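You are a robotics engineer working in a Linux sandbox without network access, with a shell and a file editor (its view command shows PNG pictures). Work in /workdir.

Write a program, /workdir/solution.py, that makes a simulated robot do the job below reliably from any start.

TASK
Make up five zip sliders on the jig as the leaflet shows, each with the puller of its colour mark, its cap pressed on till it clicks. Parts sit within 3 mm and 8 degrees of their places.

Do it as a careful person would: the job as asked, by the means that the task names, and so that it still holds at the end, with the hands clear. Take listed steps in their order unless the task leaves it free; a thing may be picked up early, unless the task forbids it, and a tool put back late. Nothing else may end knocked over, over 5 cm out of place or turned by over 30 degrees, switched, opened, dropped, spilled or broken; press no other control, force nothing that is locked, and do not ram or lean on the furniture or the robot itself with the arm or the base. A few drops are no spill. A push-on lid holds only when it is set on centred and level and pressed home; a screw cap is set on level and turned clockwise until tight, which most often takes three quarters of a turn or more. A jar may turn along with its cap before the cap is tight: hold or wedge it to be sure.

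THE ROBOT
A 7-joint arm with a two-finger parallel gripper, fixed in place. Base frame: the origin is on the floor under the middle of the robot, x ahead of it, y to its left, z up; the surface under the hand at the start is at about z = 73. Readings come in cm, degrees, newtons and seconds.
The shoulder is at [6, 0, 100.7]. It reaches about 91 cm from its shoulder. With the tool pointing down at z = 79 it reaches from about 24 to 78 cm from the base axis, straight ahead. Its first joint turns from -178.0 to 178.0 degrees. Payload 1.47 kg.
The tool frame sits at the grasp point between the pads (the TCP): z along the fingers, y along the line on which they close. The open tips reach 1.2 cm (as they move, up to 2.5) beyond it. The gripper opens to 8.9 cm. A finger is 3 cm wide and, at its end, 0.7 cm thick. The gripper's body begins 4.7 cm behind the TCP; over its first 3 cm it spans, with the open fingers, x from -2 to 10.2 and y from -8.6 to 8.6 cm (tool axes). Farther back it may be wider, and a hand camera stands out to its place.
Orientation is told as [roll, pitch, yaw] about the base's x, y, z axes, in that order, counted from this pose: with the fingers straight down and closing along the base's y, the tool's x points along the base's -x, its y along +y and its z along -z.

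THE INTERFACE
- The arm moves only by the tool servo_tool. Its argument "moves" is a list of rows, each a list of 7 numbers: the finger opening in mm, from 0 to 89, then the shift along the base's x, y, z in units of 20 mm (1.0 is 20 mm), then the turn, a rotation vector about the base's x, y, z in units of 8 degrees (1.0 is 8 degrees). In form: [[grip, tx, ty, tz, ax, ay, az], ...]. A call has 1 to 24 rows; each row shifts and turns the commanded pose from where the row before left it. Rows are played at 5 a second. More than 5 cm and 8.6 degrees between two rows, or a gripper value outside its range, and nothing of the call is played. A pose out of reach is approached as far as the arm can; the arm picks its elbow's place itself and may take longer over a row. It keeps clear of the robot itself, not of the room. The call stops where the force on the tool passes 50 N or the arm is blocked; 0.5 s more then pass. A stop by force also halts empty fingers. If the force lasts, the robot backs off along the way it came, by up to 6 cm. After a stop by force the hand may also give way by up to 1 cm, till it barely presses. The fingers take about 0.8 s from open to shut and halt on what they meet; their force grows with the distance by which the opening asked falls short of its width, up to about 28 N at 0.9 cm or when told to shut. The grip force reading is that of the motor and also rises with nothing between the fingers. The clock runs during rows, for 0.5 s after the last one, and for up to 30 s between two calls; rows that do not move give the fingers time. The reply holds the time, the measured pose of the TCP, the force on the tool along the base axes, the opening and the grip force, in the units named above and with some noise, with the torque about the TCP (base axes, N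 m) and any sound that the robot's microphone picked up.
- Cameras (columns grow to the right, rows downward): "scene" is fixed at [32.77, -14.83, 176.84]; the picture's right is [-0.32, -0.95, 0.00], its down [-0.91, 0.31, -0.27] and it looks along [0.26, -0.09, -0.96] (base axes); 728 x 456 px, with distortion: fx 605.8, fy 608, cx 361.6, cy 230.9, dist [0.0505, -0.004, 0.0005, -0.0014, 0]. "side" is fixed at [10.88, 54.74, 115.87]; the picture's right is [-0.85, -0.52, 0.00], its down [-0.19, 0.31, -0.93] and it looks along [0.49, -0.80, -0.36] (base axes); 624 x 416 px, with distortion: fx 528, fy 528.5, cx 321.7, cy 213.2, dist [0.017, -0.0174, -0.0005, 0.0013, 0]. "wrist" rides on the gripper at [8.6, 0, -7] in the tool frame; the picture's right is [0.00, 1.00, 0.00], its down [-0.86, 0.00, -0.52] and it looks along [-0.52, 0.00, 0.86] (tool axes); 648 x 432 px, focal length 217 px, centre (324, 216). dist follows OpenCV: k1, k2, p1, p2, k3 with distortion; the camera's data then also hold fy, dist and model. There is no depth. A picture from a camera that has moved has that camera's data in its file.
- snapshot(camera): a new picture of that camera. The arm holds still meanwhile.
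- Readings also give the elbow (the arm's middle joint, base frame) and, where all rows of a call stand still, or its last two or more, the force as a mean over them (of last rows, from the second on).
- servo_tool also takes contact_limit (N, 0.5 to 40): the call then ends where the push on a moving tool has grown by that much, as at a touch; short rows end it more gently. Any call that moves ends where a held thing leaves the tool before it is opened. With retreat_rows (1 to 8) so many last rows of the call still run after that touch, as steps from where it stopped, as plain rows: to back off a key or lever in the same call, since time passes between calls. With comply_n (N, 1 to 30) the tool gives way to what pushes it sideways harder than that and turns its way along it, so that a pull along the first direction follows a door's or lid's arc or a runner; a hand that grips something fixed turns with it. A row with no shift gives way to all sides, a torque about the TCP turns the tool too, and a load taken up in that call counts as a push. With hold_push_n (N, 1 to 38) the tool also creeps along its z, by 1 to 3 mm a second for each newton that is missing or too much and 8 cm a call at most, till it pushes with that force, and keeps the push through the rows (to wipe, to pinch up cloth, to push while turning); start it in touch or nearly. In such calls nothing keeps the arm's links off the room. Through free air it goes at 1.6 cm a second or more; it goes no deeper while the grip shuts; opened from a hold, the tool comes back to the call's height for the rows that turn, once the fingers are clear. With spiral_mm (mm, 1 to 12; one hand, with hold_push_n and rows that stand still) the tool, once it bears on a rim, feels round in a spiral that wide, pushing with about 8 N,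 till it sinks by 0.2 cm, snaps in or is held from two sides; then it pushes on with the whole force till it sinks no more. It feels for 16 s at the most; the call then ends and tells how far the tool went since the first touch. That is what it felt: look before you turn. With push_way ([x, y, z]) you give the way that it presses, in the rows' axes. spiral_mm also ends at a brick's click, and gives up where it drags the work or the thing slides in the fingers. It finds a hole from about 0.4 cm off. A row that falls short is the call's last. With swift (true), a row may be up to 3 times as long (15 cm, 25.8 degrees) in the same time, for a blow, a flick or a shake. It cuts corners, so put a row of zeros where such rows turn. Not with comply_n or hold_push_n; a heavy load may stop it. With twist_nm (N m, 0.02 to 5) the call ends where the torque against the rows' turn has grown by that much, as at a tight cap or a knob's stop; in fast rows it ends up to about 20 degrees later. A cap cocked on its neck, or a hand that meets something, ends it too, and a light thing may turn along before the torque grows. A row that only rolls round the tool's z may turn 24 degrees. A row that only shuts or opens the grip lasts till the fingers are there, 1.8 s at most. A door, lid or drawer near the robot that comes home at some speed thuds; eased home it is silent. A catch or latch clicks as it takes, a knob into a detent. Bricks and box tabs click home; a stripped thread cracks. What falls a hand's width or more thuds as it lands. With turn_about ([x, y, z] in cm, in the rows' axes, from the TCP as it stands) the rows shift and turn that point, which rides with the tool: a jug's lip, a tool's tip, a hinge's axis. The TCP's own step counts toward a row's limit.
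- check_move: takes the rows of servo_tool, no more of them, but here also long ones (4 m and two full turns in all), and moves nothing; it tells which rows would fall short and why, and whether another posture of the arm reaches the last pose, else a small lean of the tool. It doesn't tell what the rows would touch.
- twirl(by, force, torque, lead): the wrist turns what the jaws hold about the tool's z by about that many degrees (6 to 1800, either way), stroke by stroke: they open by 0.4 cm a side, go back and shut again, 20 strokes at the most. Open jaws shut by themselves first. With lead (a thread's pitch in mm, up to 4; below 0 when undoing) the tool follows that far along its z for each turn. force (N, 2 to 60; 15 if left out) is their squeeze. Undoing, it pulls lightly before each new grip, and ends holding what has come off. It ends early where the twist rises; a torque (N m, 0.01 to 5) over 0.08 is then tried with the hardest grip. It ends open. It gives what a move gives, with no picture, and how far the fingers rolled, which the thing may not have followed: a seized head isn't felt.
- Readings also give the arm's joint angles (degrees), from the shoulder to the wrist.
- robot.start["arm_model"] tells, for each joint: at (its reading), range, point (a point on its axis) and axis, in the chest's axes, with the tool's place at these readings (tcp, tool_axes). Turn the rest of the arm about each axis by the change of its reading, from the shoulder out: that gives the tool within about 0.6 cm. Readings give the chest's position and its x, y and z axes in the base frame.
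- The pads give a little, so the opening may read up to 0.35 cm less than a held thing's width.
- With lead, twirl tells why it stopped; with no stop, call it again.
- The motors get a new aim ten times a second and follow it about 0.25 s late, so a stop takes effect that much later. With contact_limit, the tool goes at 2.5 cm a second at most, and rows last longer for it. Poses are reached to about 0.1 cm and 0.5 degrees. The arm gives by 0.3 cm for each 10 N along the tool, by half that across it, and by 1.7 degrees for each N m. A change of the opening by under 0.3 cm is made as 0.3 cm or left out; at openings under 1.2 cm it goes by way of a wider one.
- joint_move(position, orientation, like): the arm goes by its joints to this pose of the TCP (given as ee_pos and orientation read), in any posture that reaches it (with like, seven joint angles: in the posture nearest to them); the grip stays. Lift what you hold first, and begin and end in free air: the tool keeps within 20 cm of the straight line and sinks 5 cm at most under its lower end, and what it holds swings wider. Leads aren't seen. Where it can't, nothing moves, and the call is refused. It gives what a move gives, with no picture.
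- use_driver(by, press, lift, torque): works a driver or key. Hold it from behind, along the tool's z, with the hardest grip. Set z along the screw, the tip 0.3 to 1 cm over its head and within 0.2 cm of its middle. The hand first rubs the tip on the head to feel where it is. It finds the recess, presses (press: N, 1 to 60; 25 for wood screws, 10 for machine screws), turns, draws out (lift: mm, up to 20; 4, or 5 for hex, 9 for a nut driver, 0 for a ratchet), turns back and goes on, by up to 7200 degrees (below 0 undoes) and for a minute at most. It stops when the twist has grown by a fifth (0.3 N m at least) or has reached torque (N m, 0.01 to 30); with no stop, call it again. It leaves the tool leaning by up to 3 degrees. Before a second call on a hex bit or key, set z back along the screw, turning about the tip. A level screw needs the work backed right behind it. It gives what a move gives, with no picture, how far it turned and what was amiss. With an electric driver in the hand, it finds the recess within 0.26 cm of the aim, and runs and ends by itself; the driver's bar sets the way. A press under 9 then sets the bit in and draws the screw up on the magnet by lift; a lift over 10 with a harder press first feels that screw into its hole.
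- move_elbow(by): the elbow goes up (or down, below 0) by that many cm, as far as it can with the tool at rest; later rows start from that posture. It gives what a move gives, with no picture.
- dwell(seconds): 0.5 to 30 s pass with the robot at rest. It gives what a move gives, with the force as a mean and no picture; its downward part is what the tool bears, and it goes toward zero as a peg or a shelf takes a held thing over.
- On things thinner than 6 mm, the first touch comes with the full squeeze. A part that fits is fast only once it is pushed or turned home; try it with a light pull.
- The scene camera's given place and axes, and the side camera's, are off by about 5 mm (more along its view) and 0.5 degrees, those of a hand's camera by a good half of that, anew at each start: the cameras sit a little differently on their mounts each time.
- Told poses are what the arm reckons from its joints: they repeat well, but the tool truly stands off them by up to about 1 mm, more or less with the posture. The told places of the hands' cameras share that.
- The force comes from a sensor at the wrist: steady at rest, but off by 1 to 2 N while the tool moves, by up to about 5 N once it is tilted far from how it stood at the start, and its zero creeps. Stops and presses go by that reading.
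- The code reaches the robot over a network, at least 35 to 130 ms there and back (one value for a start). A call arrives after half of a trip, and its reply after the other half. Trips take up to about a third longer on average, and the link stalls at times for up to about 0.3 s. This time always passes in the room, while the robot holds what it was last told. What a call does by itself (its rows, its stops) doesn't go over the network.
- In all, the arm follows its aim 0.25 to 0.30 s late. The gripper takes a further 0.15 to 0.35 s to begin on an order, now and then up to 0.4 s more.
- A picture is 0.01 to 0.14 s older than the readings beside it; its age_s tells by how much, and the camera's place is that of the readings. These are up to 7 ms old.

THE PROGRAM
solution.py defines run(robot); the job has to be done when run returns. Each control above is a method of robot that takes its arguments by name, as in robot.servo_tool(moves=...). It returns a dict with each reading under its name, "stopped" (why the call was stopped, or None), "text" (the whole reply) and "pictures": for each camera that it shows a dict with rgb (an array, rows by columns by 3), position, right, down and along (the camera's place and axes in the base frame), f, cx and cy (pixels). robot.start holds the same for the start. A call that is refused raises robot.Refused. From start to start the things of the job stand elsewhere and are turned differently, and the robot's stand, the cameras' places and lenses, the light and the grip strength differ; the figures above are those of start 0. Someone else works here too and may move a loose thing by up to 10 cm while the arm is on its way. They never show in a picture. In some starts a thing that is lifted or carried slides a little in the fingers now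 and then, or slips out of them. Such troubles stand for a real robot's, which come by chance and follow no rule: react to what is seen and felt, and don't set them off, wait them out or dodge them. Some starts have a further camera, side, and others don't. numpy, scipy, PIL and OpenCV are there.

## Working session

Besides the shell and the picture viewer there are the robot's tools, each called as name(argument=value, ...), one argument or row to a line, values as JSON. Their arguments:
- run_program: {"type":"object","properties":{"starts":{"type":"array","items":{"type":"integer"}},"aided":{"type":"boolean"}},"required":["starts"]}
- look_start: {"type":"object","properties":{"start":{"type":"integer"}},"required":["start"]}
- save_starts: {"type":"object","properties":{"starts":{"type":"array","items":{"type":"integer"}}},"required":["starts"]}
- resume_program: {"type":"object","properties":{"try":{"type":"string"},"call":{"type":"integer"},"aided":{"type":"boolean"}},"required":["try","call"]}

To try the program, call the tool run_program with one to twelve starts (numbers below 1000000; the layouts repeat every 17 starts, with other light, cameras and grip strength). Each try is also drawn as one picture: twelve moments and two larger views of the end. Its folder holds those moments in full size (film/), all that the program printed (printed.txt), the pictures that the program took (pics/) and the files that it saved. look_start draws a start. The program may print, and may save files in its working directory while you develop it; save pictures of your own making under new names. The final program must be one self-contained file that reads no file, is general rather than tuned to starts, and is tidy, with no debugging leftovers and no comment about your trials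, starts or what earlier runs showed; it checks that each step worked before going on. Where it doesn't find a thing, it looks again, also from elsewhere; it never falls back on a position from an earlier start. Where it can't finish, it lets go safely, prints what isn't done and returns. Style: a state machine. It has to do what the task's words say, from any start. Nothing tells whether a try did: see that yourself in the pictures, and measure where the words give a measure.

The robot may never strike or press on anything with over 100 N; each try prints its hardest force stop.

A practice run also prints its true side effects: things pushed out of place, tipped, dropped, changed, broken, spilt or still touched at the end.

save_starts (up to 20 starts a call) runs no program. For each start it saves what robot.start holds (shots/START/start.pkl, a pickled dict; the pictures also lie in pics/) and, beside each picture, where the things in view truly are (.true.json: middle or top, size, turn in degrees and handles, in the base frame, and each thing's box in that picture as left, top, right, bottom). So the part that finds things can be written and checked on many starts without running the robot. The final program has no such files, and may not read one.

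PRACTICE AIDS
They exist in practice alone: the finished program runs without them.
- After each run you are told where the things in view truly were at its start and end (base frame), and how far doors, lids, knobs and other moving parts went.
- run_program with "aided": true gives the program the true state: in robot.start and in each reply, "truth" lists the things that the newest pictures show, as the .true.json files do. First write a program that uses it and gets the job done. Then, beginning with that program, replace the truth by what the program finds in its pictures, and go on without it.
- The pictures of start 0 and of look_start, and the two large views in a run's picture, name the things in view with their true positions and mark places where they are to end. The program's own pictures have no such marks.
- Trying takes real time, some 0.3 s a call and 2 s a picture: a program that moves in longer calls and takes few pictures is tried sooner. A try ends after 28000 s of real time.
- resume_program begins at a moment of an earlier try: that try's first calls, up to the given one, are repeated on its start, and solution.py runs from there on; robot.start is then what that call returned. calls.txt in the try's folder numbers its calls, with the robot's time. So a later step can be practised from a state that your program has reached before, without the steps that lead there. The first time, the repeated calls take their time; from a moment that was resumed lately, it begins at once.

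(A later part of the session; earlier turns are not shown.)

```bash
cd /workdir; cat src/h_job.py
```

```text
# ---------------------------------------------------------------- the job

class State(enum.Enum):
    FIND_BENCH = enum.auto()
    CALIBRATE = enum.auto()
    SURVEY = enum.auto()
    CHOOSE = enum.auto()
    LOCATE = enum.auto()
    PICK_UP = enum.auto()
    DRAG_OUT = enum.auto()
    SET_DOWN = enum.auto()
    REGRIP = enum.auto()
    SLIDE_ON = enum.auto()
    LAY_ON = enum.auto()
    CAP_ON = enum.auto()
    PRESS = enum.auto()
    CHECK = enum.auto()
    PUSH_HOME = enum.auto()
    STRAIGHTEN = enum.auto()
    TRY_CAP = enum.auto()
    RECOVER = enum.auto()
    FINISH = enum.auto()


@dataclass(eq=False)
class Loose:
    """A part that lies about. A puller has the number of its station."""
    kind: str
    place: np.ndarray
    number: int = None
    areas: list = field(default_factory=list)
    fit: Fit = None
    tries: int = 0
    shunned: list = field(default_factory=list)

    def block(self):
        if self.fit:
            return self.fit.block()
        return raised(pose(self.place), 1.3 if self.kind == 'slider' else 0.5), *[max(HALF[self.kind])] * 2


class Job:
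    """A state machine: each state is a method of the same name that returns the next state."""

    MOST_STEPS, MOST_SURVEYS, MOST_TRIES, MOST_CORRECTIONS = 500, 8, 10, 5

    def __init__(self, robot):
        self.hand = Hand(robot)
        self.bench = self.first_view = self.marks = None
        self.loose, self.blanks = [], []
        self.part = self.grasp = self.number = None
        self.after_pick_up, self.rolling = None, False
        self.surveys = 0
        self.corrections = [0] * len(STATION_Y)
        self.unchecked, self.unclicked = set(), set()
        self.faults = {}

    def run(self):
        state = State.FIND_BENCH
        for _ in range(self.MOST_STEPS):
            try:
                state = getattr(self, state.name.lower())()
            except (Setback, self.hand.robot.Refused) as setback:
                print(f'{state.name}: {setback}')
                state = State.FINISH if state is State.RECOVER else State.RECOVER
            if state is State.FINISH:
                break
        self.finish()

    # -------- moving and looking

    @property
    def station(self):
        return self.bench.station(self.number)

    @property
    def fitted(self):
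        return self.bench.fitted[self.number]

    def obstacles(self, but=None):
        return [part.block() for part in self.loose if part is not but]

    def travel(self, goal, opening=0.0):
        """Go to a pose over whatever is on the way; an empty hand opens as told meanwhile."""
        hand = self.hand
        opening = hand.opening if hand.held else opening
        over_start, over_goal = route(hand.frame, goal, hand.points(opening), self.bench, self.obstacles())
        hand.go(over_start)
        if not hand.held:
            hand.aim = opening
        hand.go(over_goal, 0.4)
        if not hand.held:
            hand.jaws(opening)
        hand.go(goal)

    def look_at(self, target, offset, facing, pitch=0.0):
        self.travel(viewpoint(target, offset, facing, pitch, self.bench, self.obstacles()), WIDE_OPEN)
        return self.hand.look()

    def touch_down(self, goal, doubt):
        """Lower the hand onto something, expected at a pose; tells how much higher it was met."""
        self.travel(raised(goal, doubt), self.hand.aim)
        self.hand.go(raised(goal, doubt), 0.1)
        if not self.hand.feel(raised(goal, -doubt), 0.1, 2.0):
            raise Setback('nothing was met on the way down')
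        return self.hand.frame[2, 3] - goal[2, 3]

    def hand_for(self, place):
        """The pose of the hand that brings the held part to a pose."""
        return place @ inverse(self.hand.held.offset)

    def track_jig(self, view):
        """Fit the jig anew, since it lies loose; tells whether it is still about where it was."""
        bare = [view.without(self.bench.assemblies())]
        jig = refine(JIG, self.bench.jig, bare, LEVEL, (5, 4, 3, 2, 2))
        if match(JIG, jig, bare) < 0.4:
            return False
        self.bench.jig = jig
        return True

    # -------- finding the bench and the parts

    def find_bench(self):
        hand = self.hand
        hand.unfold()
        rotation = hand_down(0, 28)
        for eye in ((58, -5, 112), (58, 18, 112), (58, -28, 112), (50, -5, 118)):
            hand.go(pose(eye - rotation @ CAMERA, rotation))
            self.first_view = hand.look()
            jig = find_jig(self.first_view)
            if jig is not None:
                board = find_board([self.first_view], jig)
                leaflet = find_leaflet(self.first_view, board)
                if leaflet is not None:
                    self.bench = Bench(jig, board, leaflet)
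                    return State.CALIBRATE
        print('The jig and its leaflet were not found.')
        return State.FINISH

    def calibrate(self):
        """Take the jig's height by touch, then fit the jig and the camera's mount together."""
        hand, bench = self.hand, self.bench
        facing = heading(bench.jig[:3, 0])
        views = [self.look_at(bench.jig[:3, 3], (3, 0, 17.3), facing)]
        bench.jig = refine(JIG, bench.jig, views, LEVEL_ANY_HEIGHT, (14, 10, 8, 6, 4))
        litter = [place for place, _ in metal_spots(views[0], bench, (bench.jig, 8, 16), [])]
        spot = max((carry(bench.jig, (STAGE_X + 0.6, y, 0)) for y in (0, 5, -5, 10, -10)),
                   key=lambda spot: min([4.0] + [apart(spot, place) for place in litter]))
        hand.aim = 1.3
        self.touch_down(pose(spot + TIP * UP, hand_down(facing)), 1.8)
        rise = hand.frame[2, 3] - TIP - bench.jig[2, 3]
        bench.jig, bench.board, bench.leaflet = (raised(frame, rise) for frame in
                                                 (bench.jig, bench.board, bench.leaflet))
        bench.jig = refine(JIG, bench.jig, views, LEVEL, (14, 10, 8, 6, 4))
        views += [self.look_at(bench.jig[:3, 3], offset, facing + by) for offset, by in
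                  (((2, 0, 11.3), 0), ((5, -0.8, 12.3), -70), ((5, 0.8, 12.3), 70))]
        bench.jig, hand.mount = refine(JIG, bench.jig, views, LEVEL, (14, 12, 10, 8, 6, 4, 3, 2, 2),
                                       mount=hand.mount)
        wide = self.wide_views()
        bench.jig, hand.mount = refine(JIG, bench.jig, views + wide, LEVEL, (5, 4, 3, 2, 2),
                                       mount=hand.mount)
        if match(JIG, bench.jig, views) < 0.5:
            raise Setback('the jig does not fit its pictures')
        self.first_view.remount(hand.mount)
        bench.board = find_board([self.first_view, *wide], bench.jig)
        leaflet = find_leaflet(self.first_view, bench.board)
        if leaflet is None:
            raise Setback('the leaflet is lost from view')
        bench.leaflet = leaflet
        self.marks = mark_colours(wide + views[:1], bench)
        self.take_stock(wide)
        return State.CHOOSE

    def wide_views(self):
        """Pictures of the whole board and its surroundings, from other places each time."""
        board = self.bench.board
        shift = 4 * turn('z', 137 * self.surveys)[:, 0] * (self.surveys > 0)
        self.surveys += 1
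        return [self.look_at(carry(board, shift + (x, y, 0)), (0, 0, 24), heading(board[:3, 0]), 20)
                for x, y in ((-9, 0), (-9, -25), (4, -25), (4, 0), (4, 28), (-9, 28))]

    def take_stock(self, views):
        self.loose, self.blanks = [], []
        region = (self.bench.board, BOARD_HALF[0] + 14, BOARD_HALF[1] + 14)
        for number, parts in enumerate(self.bench.fitted):
            if 'puller' not in parts:
                for view in views:
                    self.note_spots(puller_spots(view, self.bench, region, self.marks, number), number)
                likely = sorted((part for part in self.loose if part.number == number),
                                key=lambda part: sum(part.areas))
                self.loose = [part for part in self.loose if part not in likely[:-1]]
        for view in views:
            self.note_spots(metal_spots(view, self.bench, region, self.puller_blocks()))

    def puller_blocks(self):
        return [part.block() for part in self.loose if part.kind == 'puller']

    def note_spots(self, found, number=None):
        """Enter spots as loose parts, unless already found to be nothing; returns their parts."""
        seen = []
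        for place, area in found:
            known = [part for part in self.loose if part.number == number
                     and apart(part.place, place) < (1.8 if number is None else 3.0)]
            part = min(known, key=lambda part: apart(part.place, place), default=None)
            if part is None:
                if any(apart(blank, place) < 1.0 for blank in self.blanks):
                    continue
                part = Loose('puller', place, number)
                self.loose.append(part)
            part.areas.append(area)
            if not part.fit or apart(part.place, place) > 1.0:
                part.place, part.fit = place, None
                if number is None:
                    part.kind = 'slider' if np.median(part.areas) > 5.5 else 'cap'
            seen.append(part)
        return seen

    def survey(self):
        if self.surveys >= self.MOST_SURVEYS:
            return State.FINISH
        views = self.wide_views()
        if not self.track_jig(views[3]):
            jig = find_jig(views[3])
            if jig is None:
                return State.SURVEY
            jig[2, 3] = self.bench.jig[2, 3]
            self.bench.jig = refine(JIG, jig, views, LEVEL, (8, 6, 4, 3, 2, 2))
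        self.take_stock(views)
        return State.CHOOSE

    def choose(self):
        """Pick the next part: first what lies on the jig, then what the leaflet's step needs."""
        self.part = None
        if self.hand.twisted():
            self.hand.unfold()
        missing = self.bench.missing()
        parts = [part for part in self.loose if part.tries < self.MOST_TRIES and missing]
        blocking = [part for part in parts if self.in_the_way(part)]
        if self.unchecked and not blocking:
            self.number = min(self.unchecked)
            return State.CHECK
        if not missing:
            return State.FINISH
        parts = (blocking or [part for part in parts if part.kind == missing[0][0]]
                 or [part for part in parts if missing[0][0] != 'puller' != part.kind and not part.fit])
        if not parts:
            return State.SURVEY
        self.part = min(parts, key=lambda part: (part.tries // 2, len(part.areas) < 2,
                                                 apart(part.place, self.hand.frame[:3, 3])))
        return State.LOCATE

    def in_the_way(self, part):
        return within((self.bench.jig, *PLATE_HALF), part.place, 0.8)

    def locate(self):
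        """Look at the chosen part from above and from both sides, and plan how to take it."""
        part, bench = self.part, self.bench
        part.tries += 1
        ground = np.r_[part.place[:2], min(bench.height(part.place), bench.jig[2, 3])]
        for offset in ((0, 0, 12.5), (3, -4 * np.sign(ground[1]), 12.5)):
            views = [self.look_at(ground, offset, bearing(ground), 12)]
            region = (pose(ground), 13, 13)
            found = (puller_spots(views[0], bench, region, self.marks, part.number) if part.kind == 'puller'
                     else metal_spots(views[0], bench, region, self.puller_blocks()))
            if part in self.note_spots(found, part.number) and self.identify(part, views):
                break
        else:
            self.loose.remove(part)
            self.blanks.append(part.place)
            return State.CHOOSE
        wanted = part.kind == bench.missing()[0][0]
        if not wanted and not self.in_the_way(part):
            return State.CHOOSE
        facing = bearing(ground)
        if part.kind == 'cap':
            facing += wrap(2 * (heading(part.fit.place[:3, 0]) - facing)) / 2
        ground[:2] = part.place[:2]
        views += [self.look_at(ground, (2.5, side * (6.5 if part.kind == 'cap' else 5), 12), facing)
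                  for side in (1, -1)]
        if not self.identify(part, views) or part.fit.match < 0.55:
            raise Setback(f'a {part.kind} was not seen well')
        for other in [other for other in self.loose if other is not part]:
            if apart(other.place, part.place) < 5.5 and not (
                    (other.fit or self.identify(other, views)) and apart(other.place, part.place) > 0.9):
                self.loose.remove(other)
        number = bench.tongue_in(part.fit)
        if number is not None:
            self.loose.remove(part)
            self.number = number
            self.enter_fitted(part.fit.place)
            return State.CHECK
        self.unchecked |= {k for k, parts in enumerate(bench.fitted)
                           if parts and apart(bench.station(k)[:3, 3], part.place) < 6}
        return self.plan_grasp(views, wanted)

    def identify(self, part, views):
        """Fit a loose part's shape to close pictures; tells whether it is a part at all."""
        kinds = ['puller'] if part.kind == 'puller' else ['slider', 'cap']
        fit = max((locate(kind, part.place, views, self.bench) for kind in kinds), key=lambda fit: fit.merit)
        if fit.match < 0.42 or fit.merit < 0.5:
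            return False
        if part.kind == 'puller':
            top = lattice(np.linspace(-0.8, 1.3, 5), [-0.4, 0, 0.4], [HEIGHT['puller']])
            if likest(colour_of(carry(fit.place, top), views), self.marks) != part.number:
                return False
        part.kind, part.place, part.fit = fit.kind, fit.middle, fit
        return True

    def plan_grasp(self, views, wanted):
        """A part that lies flat and free goes to the jig; any other is first laid so."""
        part, fit = self.part, self.part.fit
        setting = (self.bench, self.obstacles(but=part))
        underside = -fit.place[:3, 2]
        if fit.kind == 'cap' and fit.upright:
            hollow, side = max((hollowness(fit.place, side, views), side) for side in (1, -1))
            underside = side * fit.place[:3, 1] if hollow > 0.3 else underside
        self.grasp, self.rolling, self.after_pick_up = None, False, State.SET_DOWN
        if wanted and len(part.shunned) < 2:
            if fit.flat and underside[2] < -0.9:
                self.grasp = fitting_grasp(fit, *setting)
                if self.grasp:
                    self.after_pick_up = State.LAY_ON if fit.kind == 'puller' else State.REGRIP
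            elif underside[2] > -0.5 and (fit.flat or fit.kind == 'slider'):
                self.grasp = rolling_grasp(fit, underside, *setting)
                self.rolling = self.grasp is not None
        if not self.grasp and len(part.shunned) != 3:
            self.grasp = moving_grasp(fit, *setting, part.shunned)
        self.number = part.number if fit.kind == 'puller' else self.bench.missing()[0][1]
        return State.PICK_UP if self.grasp else State.DRAG_OUT

    # -------- handling parts

    def pick_up(self):
        hand, grasp, part = self.hand, self.grasp, self.part
        part.shunned.append(grasp)
        self.travel(grasp.before, grasp.opening)
        hand.go(grasp.before, 0.1)
        # A puller is so thin that the tips have to go right down to what it lies on.
        if hand.feel(grasp.frame @ pose((0, 0, 0.14 * (part.kind == 'puller'))), 0.2, 4.0):
            if carry(inverse(hand.frame), grasp.frame[:3, 3])[2] > 0.3:
                raise Setback(f'the fingers met something beside the {part.kind}')
            hand.move(hand.commanded @ pose((0, 0, -0.02)))
        hand.take(part.kind, grasp, part.fit.place)
        self.loose.remove(part)
        hand.go(raised(hand.commanded, 1.2))
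        part.shunned.clear()
        return self.after_pick_up

    def drag_out(self):
        """Draw a part that the fingers cannot get round to where they can."""
        hand, part = self.hand, self.part
        del part.shunned[2:]
        stroke = dragging_stroke(part.fit, self.bench, self.obstacles(but=part))
        if stroke is None:
            part.tries += 1
            raise Setback(f'there is no room to take a {part.kind}')
        shift = (stroke[1] - stroke[0])[:3, 3]
        self.travel(raised(stroke[0], 1.5))
        self.touch_down(stroke[0], 1.0)
        hand.stroke(shift, 3)
        part.place, part.fit = part.place + shift, None
        hand.go(raised(hand.commanded, 2.5))
        return State.CHOOSE

    def set_down(self):
        hand, held = self.hand, self.hand.held
        goal = putting_pose(held, self.rolling, hand.frame[:3, 3], self.bench, self.obstacles())
        if goal is None:
            raise Setback(f'there is no clear place for the {held.kind}')
        self.touch_down(goal, 1.3)
        hand.release(held.grasp.opening + 0.6)
        self.lose_part()
        hand.go(raised(hand.frame, 2.5))
        return State.LOCATE

    def lose_part(self):
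        """The part that was in hand counts as loose again, under the finger tips."""
        self.part.place, self.part.fit = carry(self.hand.frame, (0, 0, TIP)), None
        self.part.place[2] = self.bench.height(self.part.place) + 0.9
        self.loose.append(self.part)
        self.blanks = []

    def enter_fitted(self, place):
        """The part that was being handled counts as fitted, at a pose in the base frame."""
        self.fitted[self.part.kind] = inverse(self.station) @ place
        self.part = None

    def regrip(self):
        """Stand a slider or cap on the plate before its station, see how it stands, take it anew."""
        hand, grasp, kind = self.hand, self.hand.held.grasp, self.part.kind
        self.touch_down(self.hand_for(self.station @ pose((STAGE_X, 0, 0))), 1.0)
        hand.release(4.4)
        view = hand.look()
        if not self.track_jig(view):
            self.loose = []
            raise Setback('the jig is not where it was')
        fit = locate(kind, np.r_[hand.frame[:2, 3], self.station[2, 3] + 0.9], [view], self.bench)
        ends = 2 if kind == 'cap' else 1
        askew = wrap(ends * (heading(fit.place[:3, 0]) - heading(hand.frame[:3, 0]))) / ends
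        if not fit.upright or fit.match < 0.5 or abs(askew) > 15:
            raise Setback(f'the {kind} does not stand right on the plate')
        if kind == 'cap':
            self.examine('slider', view)
        # The pads had centred the part, so a little offset across them is the camera's own.
        aside = carry(inverse(hand.frame), fit.place[:3, 3])[1]
        aside *= abs(aside) < 0.15
        tips = HEIGHT['slider'] + 0.13 if kind == 'slider' else 0.2
        goal = (pose(fit.place[:3, 3], hand_down(heading(self.station[:3, 0])))
                @ pose((0, -aside, -TIP - tips)))
        hand.aim = grasp.opening
        hand.move(goal)
        hand.take(kind, grasp, fit.place)
        hand.held.offset[1, 3] = aside
        return State.SLIDE_ON if kind == 'slider' else State.CAP_ON

    # -------- the leaflet's steps

    def slide_on(self):
        """Slide the held slider along the plate onto its tongue, till its mouth meets the bar."""
        hand = self.hand
        home = raised(self.hand_for(self.station @ pose(SEAT['slider'])), -0.02)
        start = home @ pose((carry(inverse(home), hand.frame[:3, 3])[0], 0, 0))
        hand.move(start)
        if not hand.feel(home @ pose((-0.25, 0, 0)), 0.15, 4.5):
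            hand.feel(home @ pose((0.15, 0, 0)), 0.04, 2.5)
        if carry(inverse(home), hand.frame[:3, 3])[0] < -0.5:
            hand.feel(start, 0.3, 8.0)
            return self.try_again(State.REGRIP, 'the slider caught on its tongue')
        hand.release(1.8)
        self.enter_fitted(self.station @ pose(SEAT['slider']))
        return State.CHECK

    def seat(self, kind):
        """Where a puller or cap belongs on the slider as it stands."""
        if kind == 'cap':
            return self.station @ self.fitted['slider'] @ pose(np.subtract(SEAT['cap'], SEAT['slider']))
        aside = carry(self.fitted['slider'], (LUG_X[0], 0, 0))[1]
        return self.station @ pose(np.add(SEAT['puller'], (0, aside, 0)))

    def lay_on(self):
        """Lower the held puller's window over the front lug, and its tail onto the bar."""
        hand, held = self.hand, self.hand.held
        self.travel(raised(self.hand_for(self.seat('puller')), 1.8))
        for _ in range(3):
            hand.go(raised(self.hand_for(self.seat('puller')), 1.5))
            hand.play([hand.STILL])
            view = hand.look()
            axes = hand.frame[:3, :3]
            guesses = [nudged(hand.frame @ held.offset, slip, axes) for slip in
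                       lattice([0, -0.25, 0.25, -0.5, 0.5], [0], [0], [0], [0, -4, 4, -8, 8, -12, 12], [0])]
            place, quality = best_fit(SHAPES['puller'], guesses, [view], (0.3, 0.1, 0.1, 0, 4, 0), axes)
            if quality < 0.45:
                break
            held.offset = inverse(hand.frame) @ place
            if not self.track_jig(view.without([(place @ pose((0, 0, HEIGHT['puller'])), *HALF['puller'])])):
                self.loose = []
                break
            if self.touch_down(self.hand_for(self.seat('puller')), 1.1) < 0.3:
                hand.release(2.6)
                self.enter_fitted(self.seat('puller'))
                return State.CHECK
        raise Setback('the puller did not go over its lug')

    def cap_on(self):
        """Lower the held cap until it has the lugs inside it, feeling round if it lands on them."""
        hand = self.hand
        goal = self.hand_for(self.seat('cap'))
        self.travel(raised(goal, 0.8))
        hand.snapped = False
        for x, y in ((0, 0), (0.12, 0), (-0.12, 0), (0, 0.14), (0, -0.14), (0.24, 0), (-0.24, 0)):
            aim = goal @ pose((x, y, 0))
            hand.go(raised(aim, 0.6), 0.06)
            hand.feel(raised(aim, -0.05), 0.06, 2.0)
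            if hand.snapped or hand.frame[2, 3] - goal[2, 3] < 0.32:
                return State.PRESS
        return self.try_again(State.REGRIP, 'the cap did not go over the lugs')

    def try_again(self, state, trouble):
        self.part.tries += 1
        if self.part.tries >= self.MOST_TRIES:
            raise Setback(trouble)
        return state

    def press(self):
        """Press the cap till it clicks: first in the fingers, then with their tips on its top."""
        hand = self.hand
        hand.press(25)
        hand.release(2.2)
        self.enter_fitted(self.seat('cap'))
        self.unclicked.add(self.number)
        self.unchecked |= {self.number} if self.bench.missing() else set(range(len(STATION_Y)))
        for force in (28, 34):
            if not hand.snapped:
                hand.go(raised(hand.frame, 2.0))
                hand.aim = 0.0
                self.touch_down(self.seat('cap') @ pose((0, 0, HEIGHT['cap'] + TIP), hand_down(0)), 0.9)
                hand.press(force)
        if hand.snapped:
            self.unclicked.remove(self.number)
        return State.CHECK

    # -------- checking and correcting

    def examine(self, kind, view):
        """Fit a part on the station anew, past the parts over it; returns how well it matches."""
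        views = [view.without(self.bench.fitted_blocks(self.number, KINDS[KINDS.index(kind) + 1:]))]
        guesses = [self.station @ self.fitted[kind] @ pose((x, 0, 0), turn('z', yaw))
                   for x in (0, -0.2, 0.2, -0.4, 0.4) for yaw in (0, -5, 5)]
        place, quality = best_fit(SHAPES[kind], guesses, views, LEVEL)
        if quality > 0.4:
            self.fitted[kind] = inverse(self.station) @ place
        return quality

    def check(self):
        """Look at a station from above and measure how its parts sit."""
        self.unchecked.discard(self.number)
        view = self.look_at(self.station[:3, 3], (1, 0, 13), heading(self.station[:3, 0]), 15)
        if not self.track_jig(view):
            self.loose = []
            self.unchecked.add(self.number)
            return State.SURVEY
        for kind in reversed(list(self.fitted)):
            if self.examine(kind, view) <= 0.4 and kind == list(self.fitted)[-1] != 'cap':
                place = (self.station @ self.fitted.pop(kind))[:3, 3] + 0.5 * UP
                self.loose.append(Loose(kind, place, self.number if kind == 'puller' else None))
                print(f'CHECK: the {kind} is not on its station')
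                return State.CHOOSE
        errors = {kind: (apart(place[:3, 3], SEAT[kind]), abs(heading(place[:3, 0])))
                  for kind, place in self.fitted.items()}
        self.faults[self.number] = [kind for kind, (off, turned) in errors.items() if off > 0.3 or turned > 8]
        remedies = [State.TRY_CAP] if self.number in self.unclicked else []
        for kind, most, state in (('slider', 0.14, State.PUSH_HOME), ('puller', 0.16, State.STRAIGHTEN)):
            off, turned = errors.get(kind, (0, 0))
            if off > most or turned > 4.5:
                remedies.append(state)
        if not remedies or self.corrections[self.number] >= self.MOST_CORRECTIONS:
            return State.CHOOSE
        self.corrections[self.number] += 1
        self.unchecked.add(self.number)
        return remedies[0]

    def push_home(self):
        """Push the slider against the bar from behind, with shut fingers."""
        hand, level = self.hand, hand_down(0)
        rear = self.fitted['slider'][0, 3] - HALF['slider'][0] - PAD_HALF
        behind = self.station @ pose((rear - 0.4, 0, TIP + 0.25), level)
        self.travel(raised(behind, 1.5))
        if hand.feel(behind, 0.25, 4.0):
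            raise Setback('something lies behind the slider')
        hand.feel(self.station @ pose((SLIDER_X - HALF['slider'][0] - PAD_HALF + 0.15, 0, TIP + 0.25), level),
                  0.05, 3.0)
        hand.go(behind)
        return State.CHECK

    def straighten(self):
        """Shut the pads on the puller where it lies, which lines it up, and shift it to its place."""
        hand = self.hand
        shift = SEAT['puller'][0] - self.fitted['puller'][0, 3]
        hand.aim = 3.0
        self.touch_down(self.station @ pose(np.add(SEAT['puller'], (0.6 - shift, 0, TIP)), hand_down(0)), 1.0)
        hand.move(raised(hand.commanded, 0.04))
        hand.jaws(0.0)
        hand.feel(hand.commanded @ pose((shift, 0, 0)), 0.05, 3.0)
        hand.jaws(2.6)
        return State.CHECK

    def try_cap(self):
        """Pull lightly at a cap that was not heard to click; one that comes off is put on anew."""
        hand, place = self.hand, self.station @ self.fitted['cap']
        grasp = Grasp(BY_SIDES, place @ pose((0, 0, TIP + 0.25), hand_down(0)), 2.2)
        self.travel(grasp.before, grasp.opening)
        hand.go(grasp.before, 0.1)
        hand.feel(grasp.frame, 0.2, 4.0)
        del self.fitted['cap']
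        self.unclicked.remove(self.number)
        self.part = Loose('cap', place[:3, 3])
        hand.take('cap', grasp, place)
        if not hand.feel(raised(hand.commanded, 1.0), 0.05, 4.0):
            return State.REGRIP
        hand.release(grasp.opening)
        self.enter_fitted(place)
        return State.CHECK

    def recover(self):
        """Put down what is held, or draw the empty hand back, and carry on."""
        hand = self.hand
        if self.marks is None:
            hand.go(raised(hand.frame, 4))
            hand.jaws(WIDE_OPEN)
            self.surveys += 1
            return State.FIND_BENCH if self.surveys < self.MOST_SURVEYS else State.FINISH
        if hand.held:
            self.rolling = False
            self.part.tries += 1
            return State.SET_DOWN if self.part.tries <= self.MOST_TRIES else State.FINISH
        if hand.aim == 0.0:
            hand.jaws(hand.opening + 1.0)
        if self.part and self.part not in self.loose:
            self.lose_part()
        hand.move(hand.commanded @ pose((0, 0, -2.2)), rest=1)
        hand.commanded = hand.frame
        return State.CHOOSE

    def finish(self):
        """Let go of anything held, lift the hand clear and say what is not done."""
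        hand = self.hand
        try:
            if hand.held:
                hand.feel(raised(hand.frame, -15), 0.25, 3.0)
                hand.release(hand.opening + 1.2)
            hand.move(raised(hand.commanded, max(0.0, TABLE_Z + 18 - hand.frame[2, 3])))
        except (Setback, hand.robot.Refused) as setback:
            print(f'FINISH: {setback}')
        undone = ([f'no {kind} on station {number + 1}' for kind, number in self.bench.missing()]
                  if self.bench else ['nothing was made up'])
        undone += [f'the {kind} on station {number + 1} is out of place'
                   for number, kinds in self.faults.items() for kind in kinds]
        undone += [f'the cap on station {number + 1} did not click' for number in sorted(self.unclicked)]
        print('Not done: ' + '; '.join(undone) if undone else 'All five zip sliders are made up.')


def run(robot):
    Job(robot).run()
```

```bash
cd /workdir; cat mk.sh build.sh dev.py; cat far1.py; head -30 e8.py; ls runs | tail -20
```

```text
#!/bin/bash
cd /workdir; ./build.sh; cat sol.py dev.py > solution.py; python -m pyflakes sol.py 2>/dev/null; python -c "import sol"
#!/bin/bash
cd /workdir; python - <<'PY'
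import glob
open('sol.py','w').write('\n\n\n'.join(open(f).read().strip('\n') for f in sorted(glob.glob('src/[a-z]_*.py')))+'\n')
PY


# ======== development only
import pickle, time as _time, traceback
_LOG=[]
def _wrap():
    note=Hand.note; look=Hand.look; play=Hand.play
    def n(self,reply):
        self.reply=reply; self.t=reply['t']
        _F.write('   t %.1f p %s o %s F %s op %.2f %.1f %s %s J %s %s\n'%(reply['t'],reply['ee_pos'],reply['orientation'],reply['contact_force'],reply['opening'],reply['grip_force'],reply.get('heard') or '',(reply['stopped'] or '')[:110],[round(j) for j in reply['joint angles']],str(reply.get('out of reach, approached as far as the arm can',''))[:90]))
        return note(self,reply)
    def l(self):
        r=self.robot.snapshot(camera='wrist'); pic=r['pictures']['wrist']
        v=View(pic,self.frame,self.opening,self.mount); v.pic=pic; v.truth=r.get('truth')
        _LOG.append(dict(state=_J.state,pic={k:(cv2.imencode('.png',x)[1] if k=='rgb' else x) for k,x in pic.items()},hand=self.frame,opening=self.opening,mount=self.mount,truth=v.truth,bench=copy.deepcopy(_J.bench and vars(_J.bench)),number=_J.number,held=self.held and (self.held.kind,self.held.offset.copy()),part=_J.part and (_J.part.kind,_J.part.place.copy(),_J.part.number),marks=_J.marks))
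        _F.write('   LOOK %d\n'%(len(_LOG)-1)); _J.truth=v.truth
        return v
    Hand.note=n; Hand.look=l
    for st in State:
        def mk(st,f):
            def g(self):
                self.state=st.name; _F.write('%s t=%.0f n=%s part=%s\n'%(st.name,self.hand.t,self.number,self.part and (self.part.kind,self.part.place.round(2).tolist(),self.part.tries)))
                try: r=f(self)
                except Setback as e: _F.write('  SETBACK %s\n'%e); raise
                if st.name in('CALIBRATE','SURVEY'): _F.write('  STOCK %s\n'%[(p.kind,p.place.round(1).tolist(),len(p.areas),round(float(np.median(p.areas)),1)) for p in self.loose])
                if st.name=='LOCATE' and r is State.PICK_UP:
                    g_=self.grasp; fa,le=attitude(g_.frame); ft=self.part.fit
                    _F.write('  PLAN %s flat %s tilt %.0f match %.2f -> %s roll %s width %.1f open %.1f facing %.0f lean %.0f at %s\n'%(ft.kind,ft.flat,angle(ft.place[:3,2],UP),ft.match,self.after_pick_up.name,self.rolling,g_.grip.width,g_.opening,fa,np.linalg.norm(le),g_.frame[:3,3].round(2)))
                if st.name=='CHECK': _F.write('  SIT %d %s\n'%(self.number,{k:(*(p[:2,3]-SEAT[k][:2]).round(2).tolist(),round(heading(p[:3,0]),1)) for k,p in self.fitted.items()}))
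                _F.flush(); return r
            return g
        setattr(Job,st.name.lower(),mk(st,getattr(Job,st.name.lower())))
    def spy(cls,name,fmt):
        f=getattr(cls,name)
        def g(self,*a,**k):
            r=f(self,*a,**k); _F.write(('  %s %s\n'%(name,fmt(self,a,r))).replace('np.float64','')); return r
        setattr(cls,name,g)
    spy(Job,'examine',lambda s,a,r:'%s %.2f %s'%(a[0],r,s.fitted[a[0]][:2,3].round(2)))
    spy(Job,'touch_down',lambda s,a,r:'%.2f'%r)
    spy(Job,'identify',lambda s,a,r:(r,a[0].kind,a[0].place.round(2).tolist(),a[0].fit and (round(a[0].fit.match,2),round(a[0].fit.merit,1))))
    spy(Job,'track_jig',lambda s,a,r:(r,s.bench.jig[:3,3].round(2).tolist(),round(heading(s.bench.jig[:3,0]),2),round(match(JIG,s.bench.jig,[a[0].without(s.bench.assemblies())]),2)))
    spy(Hand,'take',lambda s,a,r:'%s offset %s'%(a[0],s.held.offset[:3,3].round(2)))
import builtins
_SAID=[]
def print(*a):
    _SAID.append(' '.join(map(str,a))); _F.write('PRINT '+_SAID[-1]+'\n')
def run(robot):
    Job.MOST_STEPS=400
    global _F,_J
    _F=open('log.txt','w'); _wrap(); _J=Job(robot); _J.state=''
    try: _J.run()
    except Exception: print(traceback.format_exc()[-900:])
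    finally:
        _F.close(); pickle.dump(_LOG,open('looks.pkl','wb'))
    builtins.print('t=%.0f pics=%d said=%d | '%(_J.hand.t,len(_LOG),len(_SAID))+' | '.join([x[:60] for x in _SAID[:-1] if 'slipped' not in x][:5])+' || '+_SAID[-1][-700:])
import pickle,sys,time,numpy as np, sol as S
B=pickle.load(open('benches.pkl','rb')); rng=np.random.default_rng(int(sys.argv[1])); N=int(sys.argv[2])
res=[]
while len(res)<N:
    k=list(B)[rng.integers(len(B))]; b=S.Bench(*B[k]); kind=['slider','cap','puller'][rng.choice(3,p=[.45,.45,.1])]
    # a start place as the layouts have them, then moved by up to 10 cm
    p=S.carry(b.board,(rng.uniform(9,15),rng.uniform(-12,39),0) if kind!='puller' else (rng.choice([-7.3,3.7]),rng.uniform(-32.5,-20),0))
    p=p+S.turn('z',rng.uniform(0,360))[:,0]*rng.uniform(5,10)
    ring=p+S.lattice([-2.2,0,2.2],[-2.2,0,2.2],[0]); h=b.height(ring)
    R=np.hypot(p[0]-6,p[1]); L=S.carry(S.inverse(b.leaflet),p)
    if np.ptp(h)>0.01 or (R<72 and L[0]<-4): continue
    place=S.resting(kind,S.turn('z',rng.uniform(0,360)),p,h[0]); fit=S.Fit(kind,place,True,5,1)
    t=time.time(); g=S.fitting_grasp(fit,b,[]); how='fit'
    if not g: g=S.moving_grasp(fit,b,[],[]); how='move'
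    if not g: g=S.dragging_stroke(fit,b,[]); how='drag' if g else 'NONE'
    ground=np.r_[p[:2],h[0]]; f=S.bearing(ground)
    vs=[S.viewpoint(ground,(0,0,12.5),f,12,b,[])]+[S.viewpoint(ground,(2.5,s*5,12),f,0,b,[]) for s in (1,-1)]
    ok=[S.reachable(v) for v in vs]
    res.append((R,how,all(ok)))
    if how in('drag','NONE') or not all(ok): print(kind,how,'R %.0f'%R,p.round(1),'behind %.1f beside %.1f'%(L[0],abs(L[1])-21),ok,[round(v[2,3]-h[0],1) for v in vs],'%.1fs'%(time.time()-t))
for lo in range(60,96,4):
    r=[x for x in res if lo<=x[0]<lo+4]; print(lo,len(r),{h:sum(x[1]==h for x in r) for h in('fit','move','drag','NONE')},sum(x[2] for x in r))
def sub(p,old,new):
    s=open(p).read(); assert s.count(old)==1,(p,old,s.count(old)); open(p,'w').write(s.replace(old,new))
H='src/g_hand.py'; J='src/h_job.py'
sub(H,'''        """Push along the tool; tells whether something snapped."""
        self.snapped = False
        self.play([self.STILL] * 12, hold_push_n=force)
        self.commanded = raised(self.commanded, self.frame[2, 3] - self.commanded[2, 3])
        return self.snapped
''','''        """Push along the tool with a force."""
        self.play([self.STILL] * 12, hold_push_n=force)
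        self.commanded = raised(self.commanded, self.frame[2, 3] - self.commanded[2, 3])
''')
sub(J,'''    STRAIGHTEN = enum.auto()
''','''    STRAIGHTEN = enum.auto()
    TRY_CAP = enum.auto()
''')
sub(J,'''        self.unchecked = set()
        self.faults, self.unclicked = {}, []
''','''        self.unchecked, self.unclicked = set(), set()
        self.faults = {}
''')
sub(J,'''        self.travel(raised(goal, 0.8))
''','''        self.travel(raised(goal, 0.8))
        hand.snapped = False
''')
sub(J,'''        clicked = hand.press(25)
        hand.release(2.2)
        self.enter_fitted(self.seat('cap'))
        for force in (28, 34):
            if not clicked:
026_start111
027_start103
028_start103
029_start103
030_start4
030_start6
030_start9
031_start114
031_start115
031_start116
031_start117
031_start118
031_start119
031_start120
031_start121
031_start122
031_start123
031_start124
031_start125
032_start125
```

```bash
cd /workdir; cat src/c_view.py src/d_find.py; cat far0.py
```

```text
# ---------------------------------------------------------------- pictures

def tip_length(opening):
    """How far the finger tips reach beyond the TCP; they draw back as they open."""
    return float(np.interp(opening, [2.5, 4.0, 6.0, WIDE_OPEN], [TIP, 2.4, 2.1, 1.2]))


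def hand_outline(opening):
    """Convex pieces, in the tool's frame, that cover what the camera sees of the hand."""
    tip, inner = tip_length(opening), opening / 2
    pieces = [lattice([-2.5, 2.5], [-5.5, 5.5], [-4.3, -6.0])]
    for side in (1, -1):
        pieces += [piece * (1, side, 1) for piece in (
            lattice([-PAD_HALF, PAD_HALF], [inner, inner + 0.7], [tip, tip - 1.4]),
            lattice([-PAD_HALF, PAD_HALF], [inner, inner + 1.35], [tip - 1.4, tip - 5.0]),
            np.vstack([lattice([-1.5, 1.7], [inner + 0.4, inner + 2.0], [tip - 3.3]),
                       lattice([-1.5, 1.9], [1.0, 4.0 + 0.3 * inner], [-4.0])]))]
    return pieces


class View:
    """A wrist picture, with the pose and opening of the hand as it was taken."""

    def __init__(self, picture, hand, opening, mount):
        self.rgb = picture['rgb'].astype(np.float32)
        self.metal = np.minimum(self.rgb[..., 0], self.rgb[..., 2])
        u, _, vt = np.linalg.svd(np.array([picture[k] for k in ('right', 'down', 'along')]).T)
        self.told = pose(picture['position'], u @ vt)
        self.focal = picture['f']
        self.centre = np.array([picture['cx'], picture['cy']]) - 0.5
        self.hand, self.opening = hand, opening
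        self.remount(mount)

    def remount(self, mount):
        self.frame = self.told @ mount
        self.eye = self.frame[:3, 3]
        clear = np.zeros(self.metal.shape, np.uint8)
        clear[4:-4, 4:-4] = 1
        for piece in hand_outline(self.opening):
            hull = cv2.convexHull(np.int32(self.project(carry(self.hand, piece)).round()))
            cv2.fillConvexPoly(clear, hull, 0)
        margin = 9 if self.opening > 5 else 1
        self.clear = cv2.erode(clear, np.ones((margin, margin), np.uint8)).astype(np.float32)

    def without(self, blocks, depth=0.4, margin=0.15):
        """The same picture with what some boxes cover left out."""
        other = copy.copy(self)
        other.clear = self.clear.copy()
        for frame, half_x, half_y in blocks:
            x, y = half_x + margin, half_y + margin
            corners = self.project(carry(frame, lattice([-x, x], [-y, y], [0.05, -depth])))
            cv2.fillConvexPoly(other.clear, cv2.convexHull(np.int32(corners.round())), 0)
        return other

    def project(self, points, frame=None):
        frame = self.frame if frame is None else frame
        local = (points - frame[:3, 3]) @ frame[:3, :3]
        return self.centre + self.focal * local[..., :2] / np.maximum(local[..., 2:], 0.5)

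    @staticmethod
    def sample(image, pixels):
        grid = np.float32(pixels).reshape(-1, pixels.shape[-2], 2)
        values = cv2.remap(image, grid, None, cv2.INTER_LINEAR, borderMode=cv2.BORDER_REPLICATE)
        return values.reshape(pixels.shape[:-1] + image.shape[2:])

    def flatten(self, points):
        """The colours at a grid of places, and where these are in view."""
        pixels = self.project(points)
        return self.sample(self.rgb, pixels), self.sample(self.clear, pixels) > 0.99

    def expect(self, shape, place):
        """A shape's edge points in this picture: pixels, leftward normals and two weights.

        The first weight is signed, for edges with a bright side; the second is for plain edges.
        """
        points, rotation = carry(place, shape.points), place[:3, :3]
        pixels = self.project(points)
        step = (self.project(points + 0.01 * shape.along @ rotation.T) - pixels) / 0.01
        normals = unit(step[:, ::-1] * (1, -1))
        rays = unit(points - self.eye)
        seen, bright = [], []
        for face in (shape.left @ rotation.T, shape.right @ rotation.T):
            facing = -(rays * face).sum(1)
            seen.append(np.clip(facing / 0.15, 0, 1))
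            bright.append(seen[-1] * np.clip((rays[:, 2] + 2 * facing * face[:, 2]) / 0.3, 0, 1))
        size = (shape.length * np.linalg.norm(step, axis=1) * self.sample(self.clear, pixels)
                * np.linalg.norm(place[:3, 3] - self.eye) / self.focal)
        size[shape.hidden(carry(inverse(place), self.eye))] = 0
        return (pixels, normals, size * shape.shiny * (bright[0] - bright[1]),
                size * shape.plain * seen[0] * (1 - 0.6 * seen[1]))

    def edges(self, shape, place, reach):
        """Search across each expected edge, by up to reach pixels, for the real one."""
        pixels, normals, shiny, plain = self.expect(shape, place)
        index = np.flatnonzero(np.maximum(abs(shiny), plain) > 0.01)
        if not len(index):
            return Edges(index, pixels[index], normals[index], *np.zeros((3, 0)))
        pixels, normals, shiny, plain = pixels[index], normals[index], shiny[index], plain[index]
        offsets = np.arange(-reach - 1.5, reach + 1.51, 0.25)
        line = pixels[:, None] + offsets[:, None] * normals[:, None]
        sideways = (normals[:, ::-1] * (1, -1))[:, None]
        colour = sum(self.sample(self.rgb, line + k * sideways) for k in (-1, 0, 1)) / 3
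        metal = np.minimum(colour[..., 0], colour[..., 2])
        rise = np.where((abs(shiny) > plain)[:, None],
                        np.sign(shiny)[:, None] * (metal[:, 6:] - metal[:, :-6]),
                        np.linalg.norm(colour[:, 6:] - colour[:, :-6], axis=2) / 1.5)
        offsets, rows = offsets[3:-3], np.arange(len(index))
        best = np.argmax(rise * np.exp(-0.5 * (offsets / reach) ** 2), 1)
        peak = np.maximum(rise[rows, best], 0)
        mass = np.maximum(rise - 0.6 * peak[:, None], 0) * (abs(offsets - offsets[best, None]) <= 1.5)
        shift = (mass * offsets).sum(1) / (mass.sum(1) + 1e-6)
        strength = peak ** 2 / (peak ** 2 + (6 + 0.06 * metal.mean(1)) ** 2)
        return Edges(index, pixels + shift[:, None] * normals, normals, shift, strength,
                     np.maximum(abs(shiny), plain))


@dataclass
class Edges:
    index: np.ndarray
    pixels: np.ndarray
    normals: np.ndarray
    shift: np.ndarray
    strength: np.ndarray
    weight: np.ndarray


# ---------------------------------------------------------------- fitting shapes to pictures

LEVEL = (1, 1, 0, 0, 0, 10)
LEVEL_ANY_HEIGHT = (1, 1, 1, 0, 0, 10)
ANY_POSE = (1, 1, 1, 10, 10, 10)


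def nudged(place, change, axes):
    """A pose shifted and turned about its own origin, along the given axes."""
    return pose(place[:3, 3] + axes @ change[:3], spin(axes @ change[3:6]) @ place[:3, :3])


def refine(shape, place, views, freedom, reaches=(4, 3, 2, 2), axes=np.eye(3), mount=None):
    """Pull a shape onto the edges in the pictures; freedom scales each shift and turn.

    Given a mount, the camera's place on the hand is fitted too, and both are returned.
    """
    scale = np.r_[freedom, (0.5, 0.5, 0.5, 0.7, 0.7, 0.7) if mount is not None else np.zeros(6)]
    free = np.flatnonzero(scale)
    state = np.zeros(12)

    def unpack(values):
        values = values * scale
        return (nudged(place, values[:6], axes),
                None if mount is None else nudged(mount, values[6:], np.eye(3)))

    def misses(values):
        at, camera = unpack(values)
        points = carry(at, shape.points)
        return np.concatenate([
            ((view.project(points[e.index], None if camera is None else view.told @ camera)
              - e.pixels) * e.normals).sum(1) for view, e in zip(views, found)])

    for reach in reaches:
        found = [view.edges(shape, unpack(state)[0], reach) for view in views]
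        weight = 8 * np.concatenate([e.weight * e.strength for e in found])
        miss = misses(state)
        slope = np.stack([(misses(state + 1e-3 * np.eye(12)[k]) - miss) / 1e-3 for k in free], 1)
        step = np.zeros(len(free))
        for _ in range(4):
            trust = weight / (1 + ((miss + slope @ step) / (0.3 * reach)) ** 2)
            step = -np.linalg.solve(slope.T * trust @ slope + np.eye(len(free)),
                                    slope.T * trust @ miss + state[free])
        state[free] += step
        if mount is not None:
            for view in views:
                view.remount(unpack(state)[1])
    return unpack(state)[0] if mount is None else unpack(state)


def support(shape, place, views):
    """How much of a shape's edge length the pictures show, and how much they should."""
    found = [view.edges(shape, place, 2) for view in views]
    shown = sum((e.weight * e.strength / (1 + (e.shift / 1.2) ** 2)).sum() for e in found)
    return shown / len(views), sum(e.weight.sum() for e in found) / len(views) + 1e-6


def match(shape, place, views):
    shown, expected = support(shape, place, views)
    return shown / expected


def best_fit(shape, guesses, views, freedom, axes=np.eye(3)):
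    """The best of the fits begun at several guesses, with its match; the first guess is favoured."""
    places = [refine(shape, guess, views, freedom, (3, 2, 2), axes) for guess in guesses]
    fits = [(place, match(shape, place, views)) for place in places]
    return max(fits, key=lambda fit: fit[1] - 0.04 * distance(fit[0], guesses[0]))


# ---------------------------------------------------------------- finding things

def plan_grid(frame, half_x, half_y, scale):
    """Places on a frame's xy plane, scale to the cm: rows run along x and columns along y."""
    xs, ys = (np.arange(-half, half, 1 / scale) for half in (half_x, half_y))
    return carry(frame, lattice(xs, ys, [0])).reshape(len(xs), len(ys), 3)


def disc(diameter):
    size = int(diameter) | 1
    return cv2.getStructuringElement(cv2.MORPH_ELLIPSE, (size, size))


def chroma(rgb):
    """Colour without brightness: red against green, and yellow against blue."""
    red, green, blue = np.moveaxis(np.log(rgb + 12), -1, 0)
    return np.stack([(red - green) * 0.87, (red + green) / 2 - blue], -1)


def woodiness(rgb):
    return np.clip(np.log((rgb[..., 0] + 12) / (rgb[..., 2] + 12)) / 0.4, 0, 1)


def blobs(mask, least):
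    count, labels, stats, _ = cv2.connectedComponentsWithStats(np.uint8(mask))
    return [labels == k for k in range(1, count) if stats[k, cv2.CC_STAT_AREA] >= least]


def long_axis(points):
    """The frame of the smallest rectangle round some places, with x along its longer side."""
    (x, y), (a, b), degrees = cv2.minAreaRect(np.float32(points[:, :2]))
    return pose((x, y, points[0, 2]), turn('z', degrees + (90 if b > a else 0))), max(a, b), min(a, b)


def find_jig(view):
    """The jig, as a grey plate amid wood that has the marks and tongues; None if not seen."""
    scale = 3
    grid = plan_grid(pose((58, 0, TABLE_Z + BOARD_HEIGHT + PLATE_HEIGHT)), 42, 66, scale)
    rgb, seen = view.flatten(grid)
    wood = np.float32(np.where(seen, woodiness(rgb), 0.5))
    patch, guesses = plan_grid(pose(), 19, 19, scale), []
    for yaw in range(-90, 90, 3):
        beyond = (abs(patch @ turn('z', yaw))[..., :2] - PLATE_HALF).max(-1)
        plate, rim = beyond < 0, (beyond >= 0) & (beyond < 3)
        _, score, _, (column, row) = cv2.minMaxLoc(
            cv2.filter2D(wood, -1, np.float32(rim / rim.sum() - plate / plate.sum())))
        guesses.append((score, yaw, row, column))
    _, yaw, row, column = max(guesses)
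    fits = [refine(JIG, pose(grid[row, column], turn('z', yaw + half_turn)), [view],
                   LEVEL_ANY_HEIGHT, (6, 5, 4, 3, 2, 2)) for half_turn in (0, 180)]
    best = max(fits, key=lambda fit: match(JIG, fit, [view]))
    return best if match(JIG, best, [view]) > 0.45 else None


def find_board(views, jig):
    grid = plan_grid(jig @ pose((0, 0, -PLATE_HEIGHT)), 26, 60, 3)
    flat = [view.flatten(grid) for view in views]
    wood = sum(woodiness(rgb) * seen for rgb, seen in flat) > 0.6 * sum(seen for _, seen in flat)
    wood = cv2.morphologyEx(np.uint8(wood), cv2.MORPH_OPEN, np.ones((7, 7), np.uint8))
    near_jig = np.linalg.norm(grid - jig[:3, 3], axis=-1) < 20
    frame = long_axis(grid[max(blobs(wood, 1), key=lambda blob: (blob & near_jig).sum())])[0]
    frame = frame @ pose(rotation=turn('z', 90 if frame[:3, 1] @ jig[:3, 0] > 0 else -90))
    return refine(BOARD, frame, views, LEVEL, (8, 6, 4, 3, 2))


def find_leaflet(view, board):
    """The middle of the leaflet's lower edge, with x pointing away from the board, or None."""
    grid = plan_grid(board @ pose((24, 0, LEAFLET_FOOT - BOARD_HEIGHT)), 11, 45, 4)
    rgb, seen = view.flatten(grid)
    metal = np.minimum(rgb[..., 0], rgb[..., 2])
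    paper = np.uint8(seen & (metal > 1.45 * np.median(metal[2:8][seen[2:8]])))
    paper = cv2.morphologyEx(paper, cv2.MORPH_CLOSE, disc(3))
    sheets = blobs(cv2.morphologyEx(paper, cv2.MORPH_OPEN, np.ones((9, 15), np.uint8)), 1500)
    if not sheets:
        return None
    sheet = max(sheets, key=np.sum)
    columns = np.flatnonzero(sheet.any(0))
    front = grid[sheet.argmax(0)[columns], columns]
    front = front[abs((front - np.median(front, 0)) @ board[:3, 0]) < 2.5]
    dx, dy, x, y = cv2.fitLine(np.float32(front[:, :2]), cv2.DIST_L1, 0, 0.01, 0.01).ravel()
    inward = np.array([dy, -dx, 0]) * np.sign(np.array([dy, -dx]) @ board[:2, 0])
    front = front[abs((front - (x, y, 0)) @ inward) < 0.5]
    guess = pose((front[0] + front[-1]) / 2, turn('z', heading(inward)))
    return refine(LEAFLET, guess, [view], LEVEL, (8, 6, 4, 3, 2))


import pickle,glob,numpy as np, sol as S
np.set_printoptions(precision=1,suppress=True,linewidth=170)
B={}
for r in sorted(glob.glob('runs/0[123]*/looks.pkl'),reverse=True):
    st=int(r.split('start')[1].split('/')[0])
    if st%17 in B: continue
    D=pickle.load(open(r,'rb'))
    if not D or not D[-1]['bench']: continue
    b=D[-1]['bench']
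    t=[t for d in D for t in d['truth'] or [] if 'leaflet' in t['name']][:1]
    B[st%17]=(b['jig'],b['board'],b['leaflet'])
    print(st,b['jig'][:3,3],b['board'][:3,3],b['leaflet'][:3,3],round(S.heading(b['leaflet'][:3,0]),1),t and (t[0]['centre'],t[0]['size'],t[0]['yaw']))
pickle.dump(B,open('benches.pkl','wb'))
```

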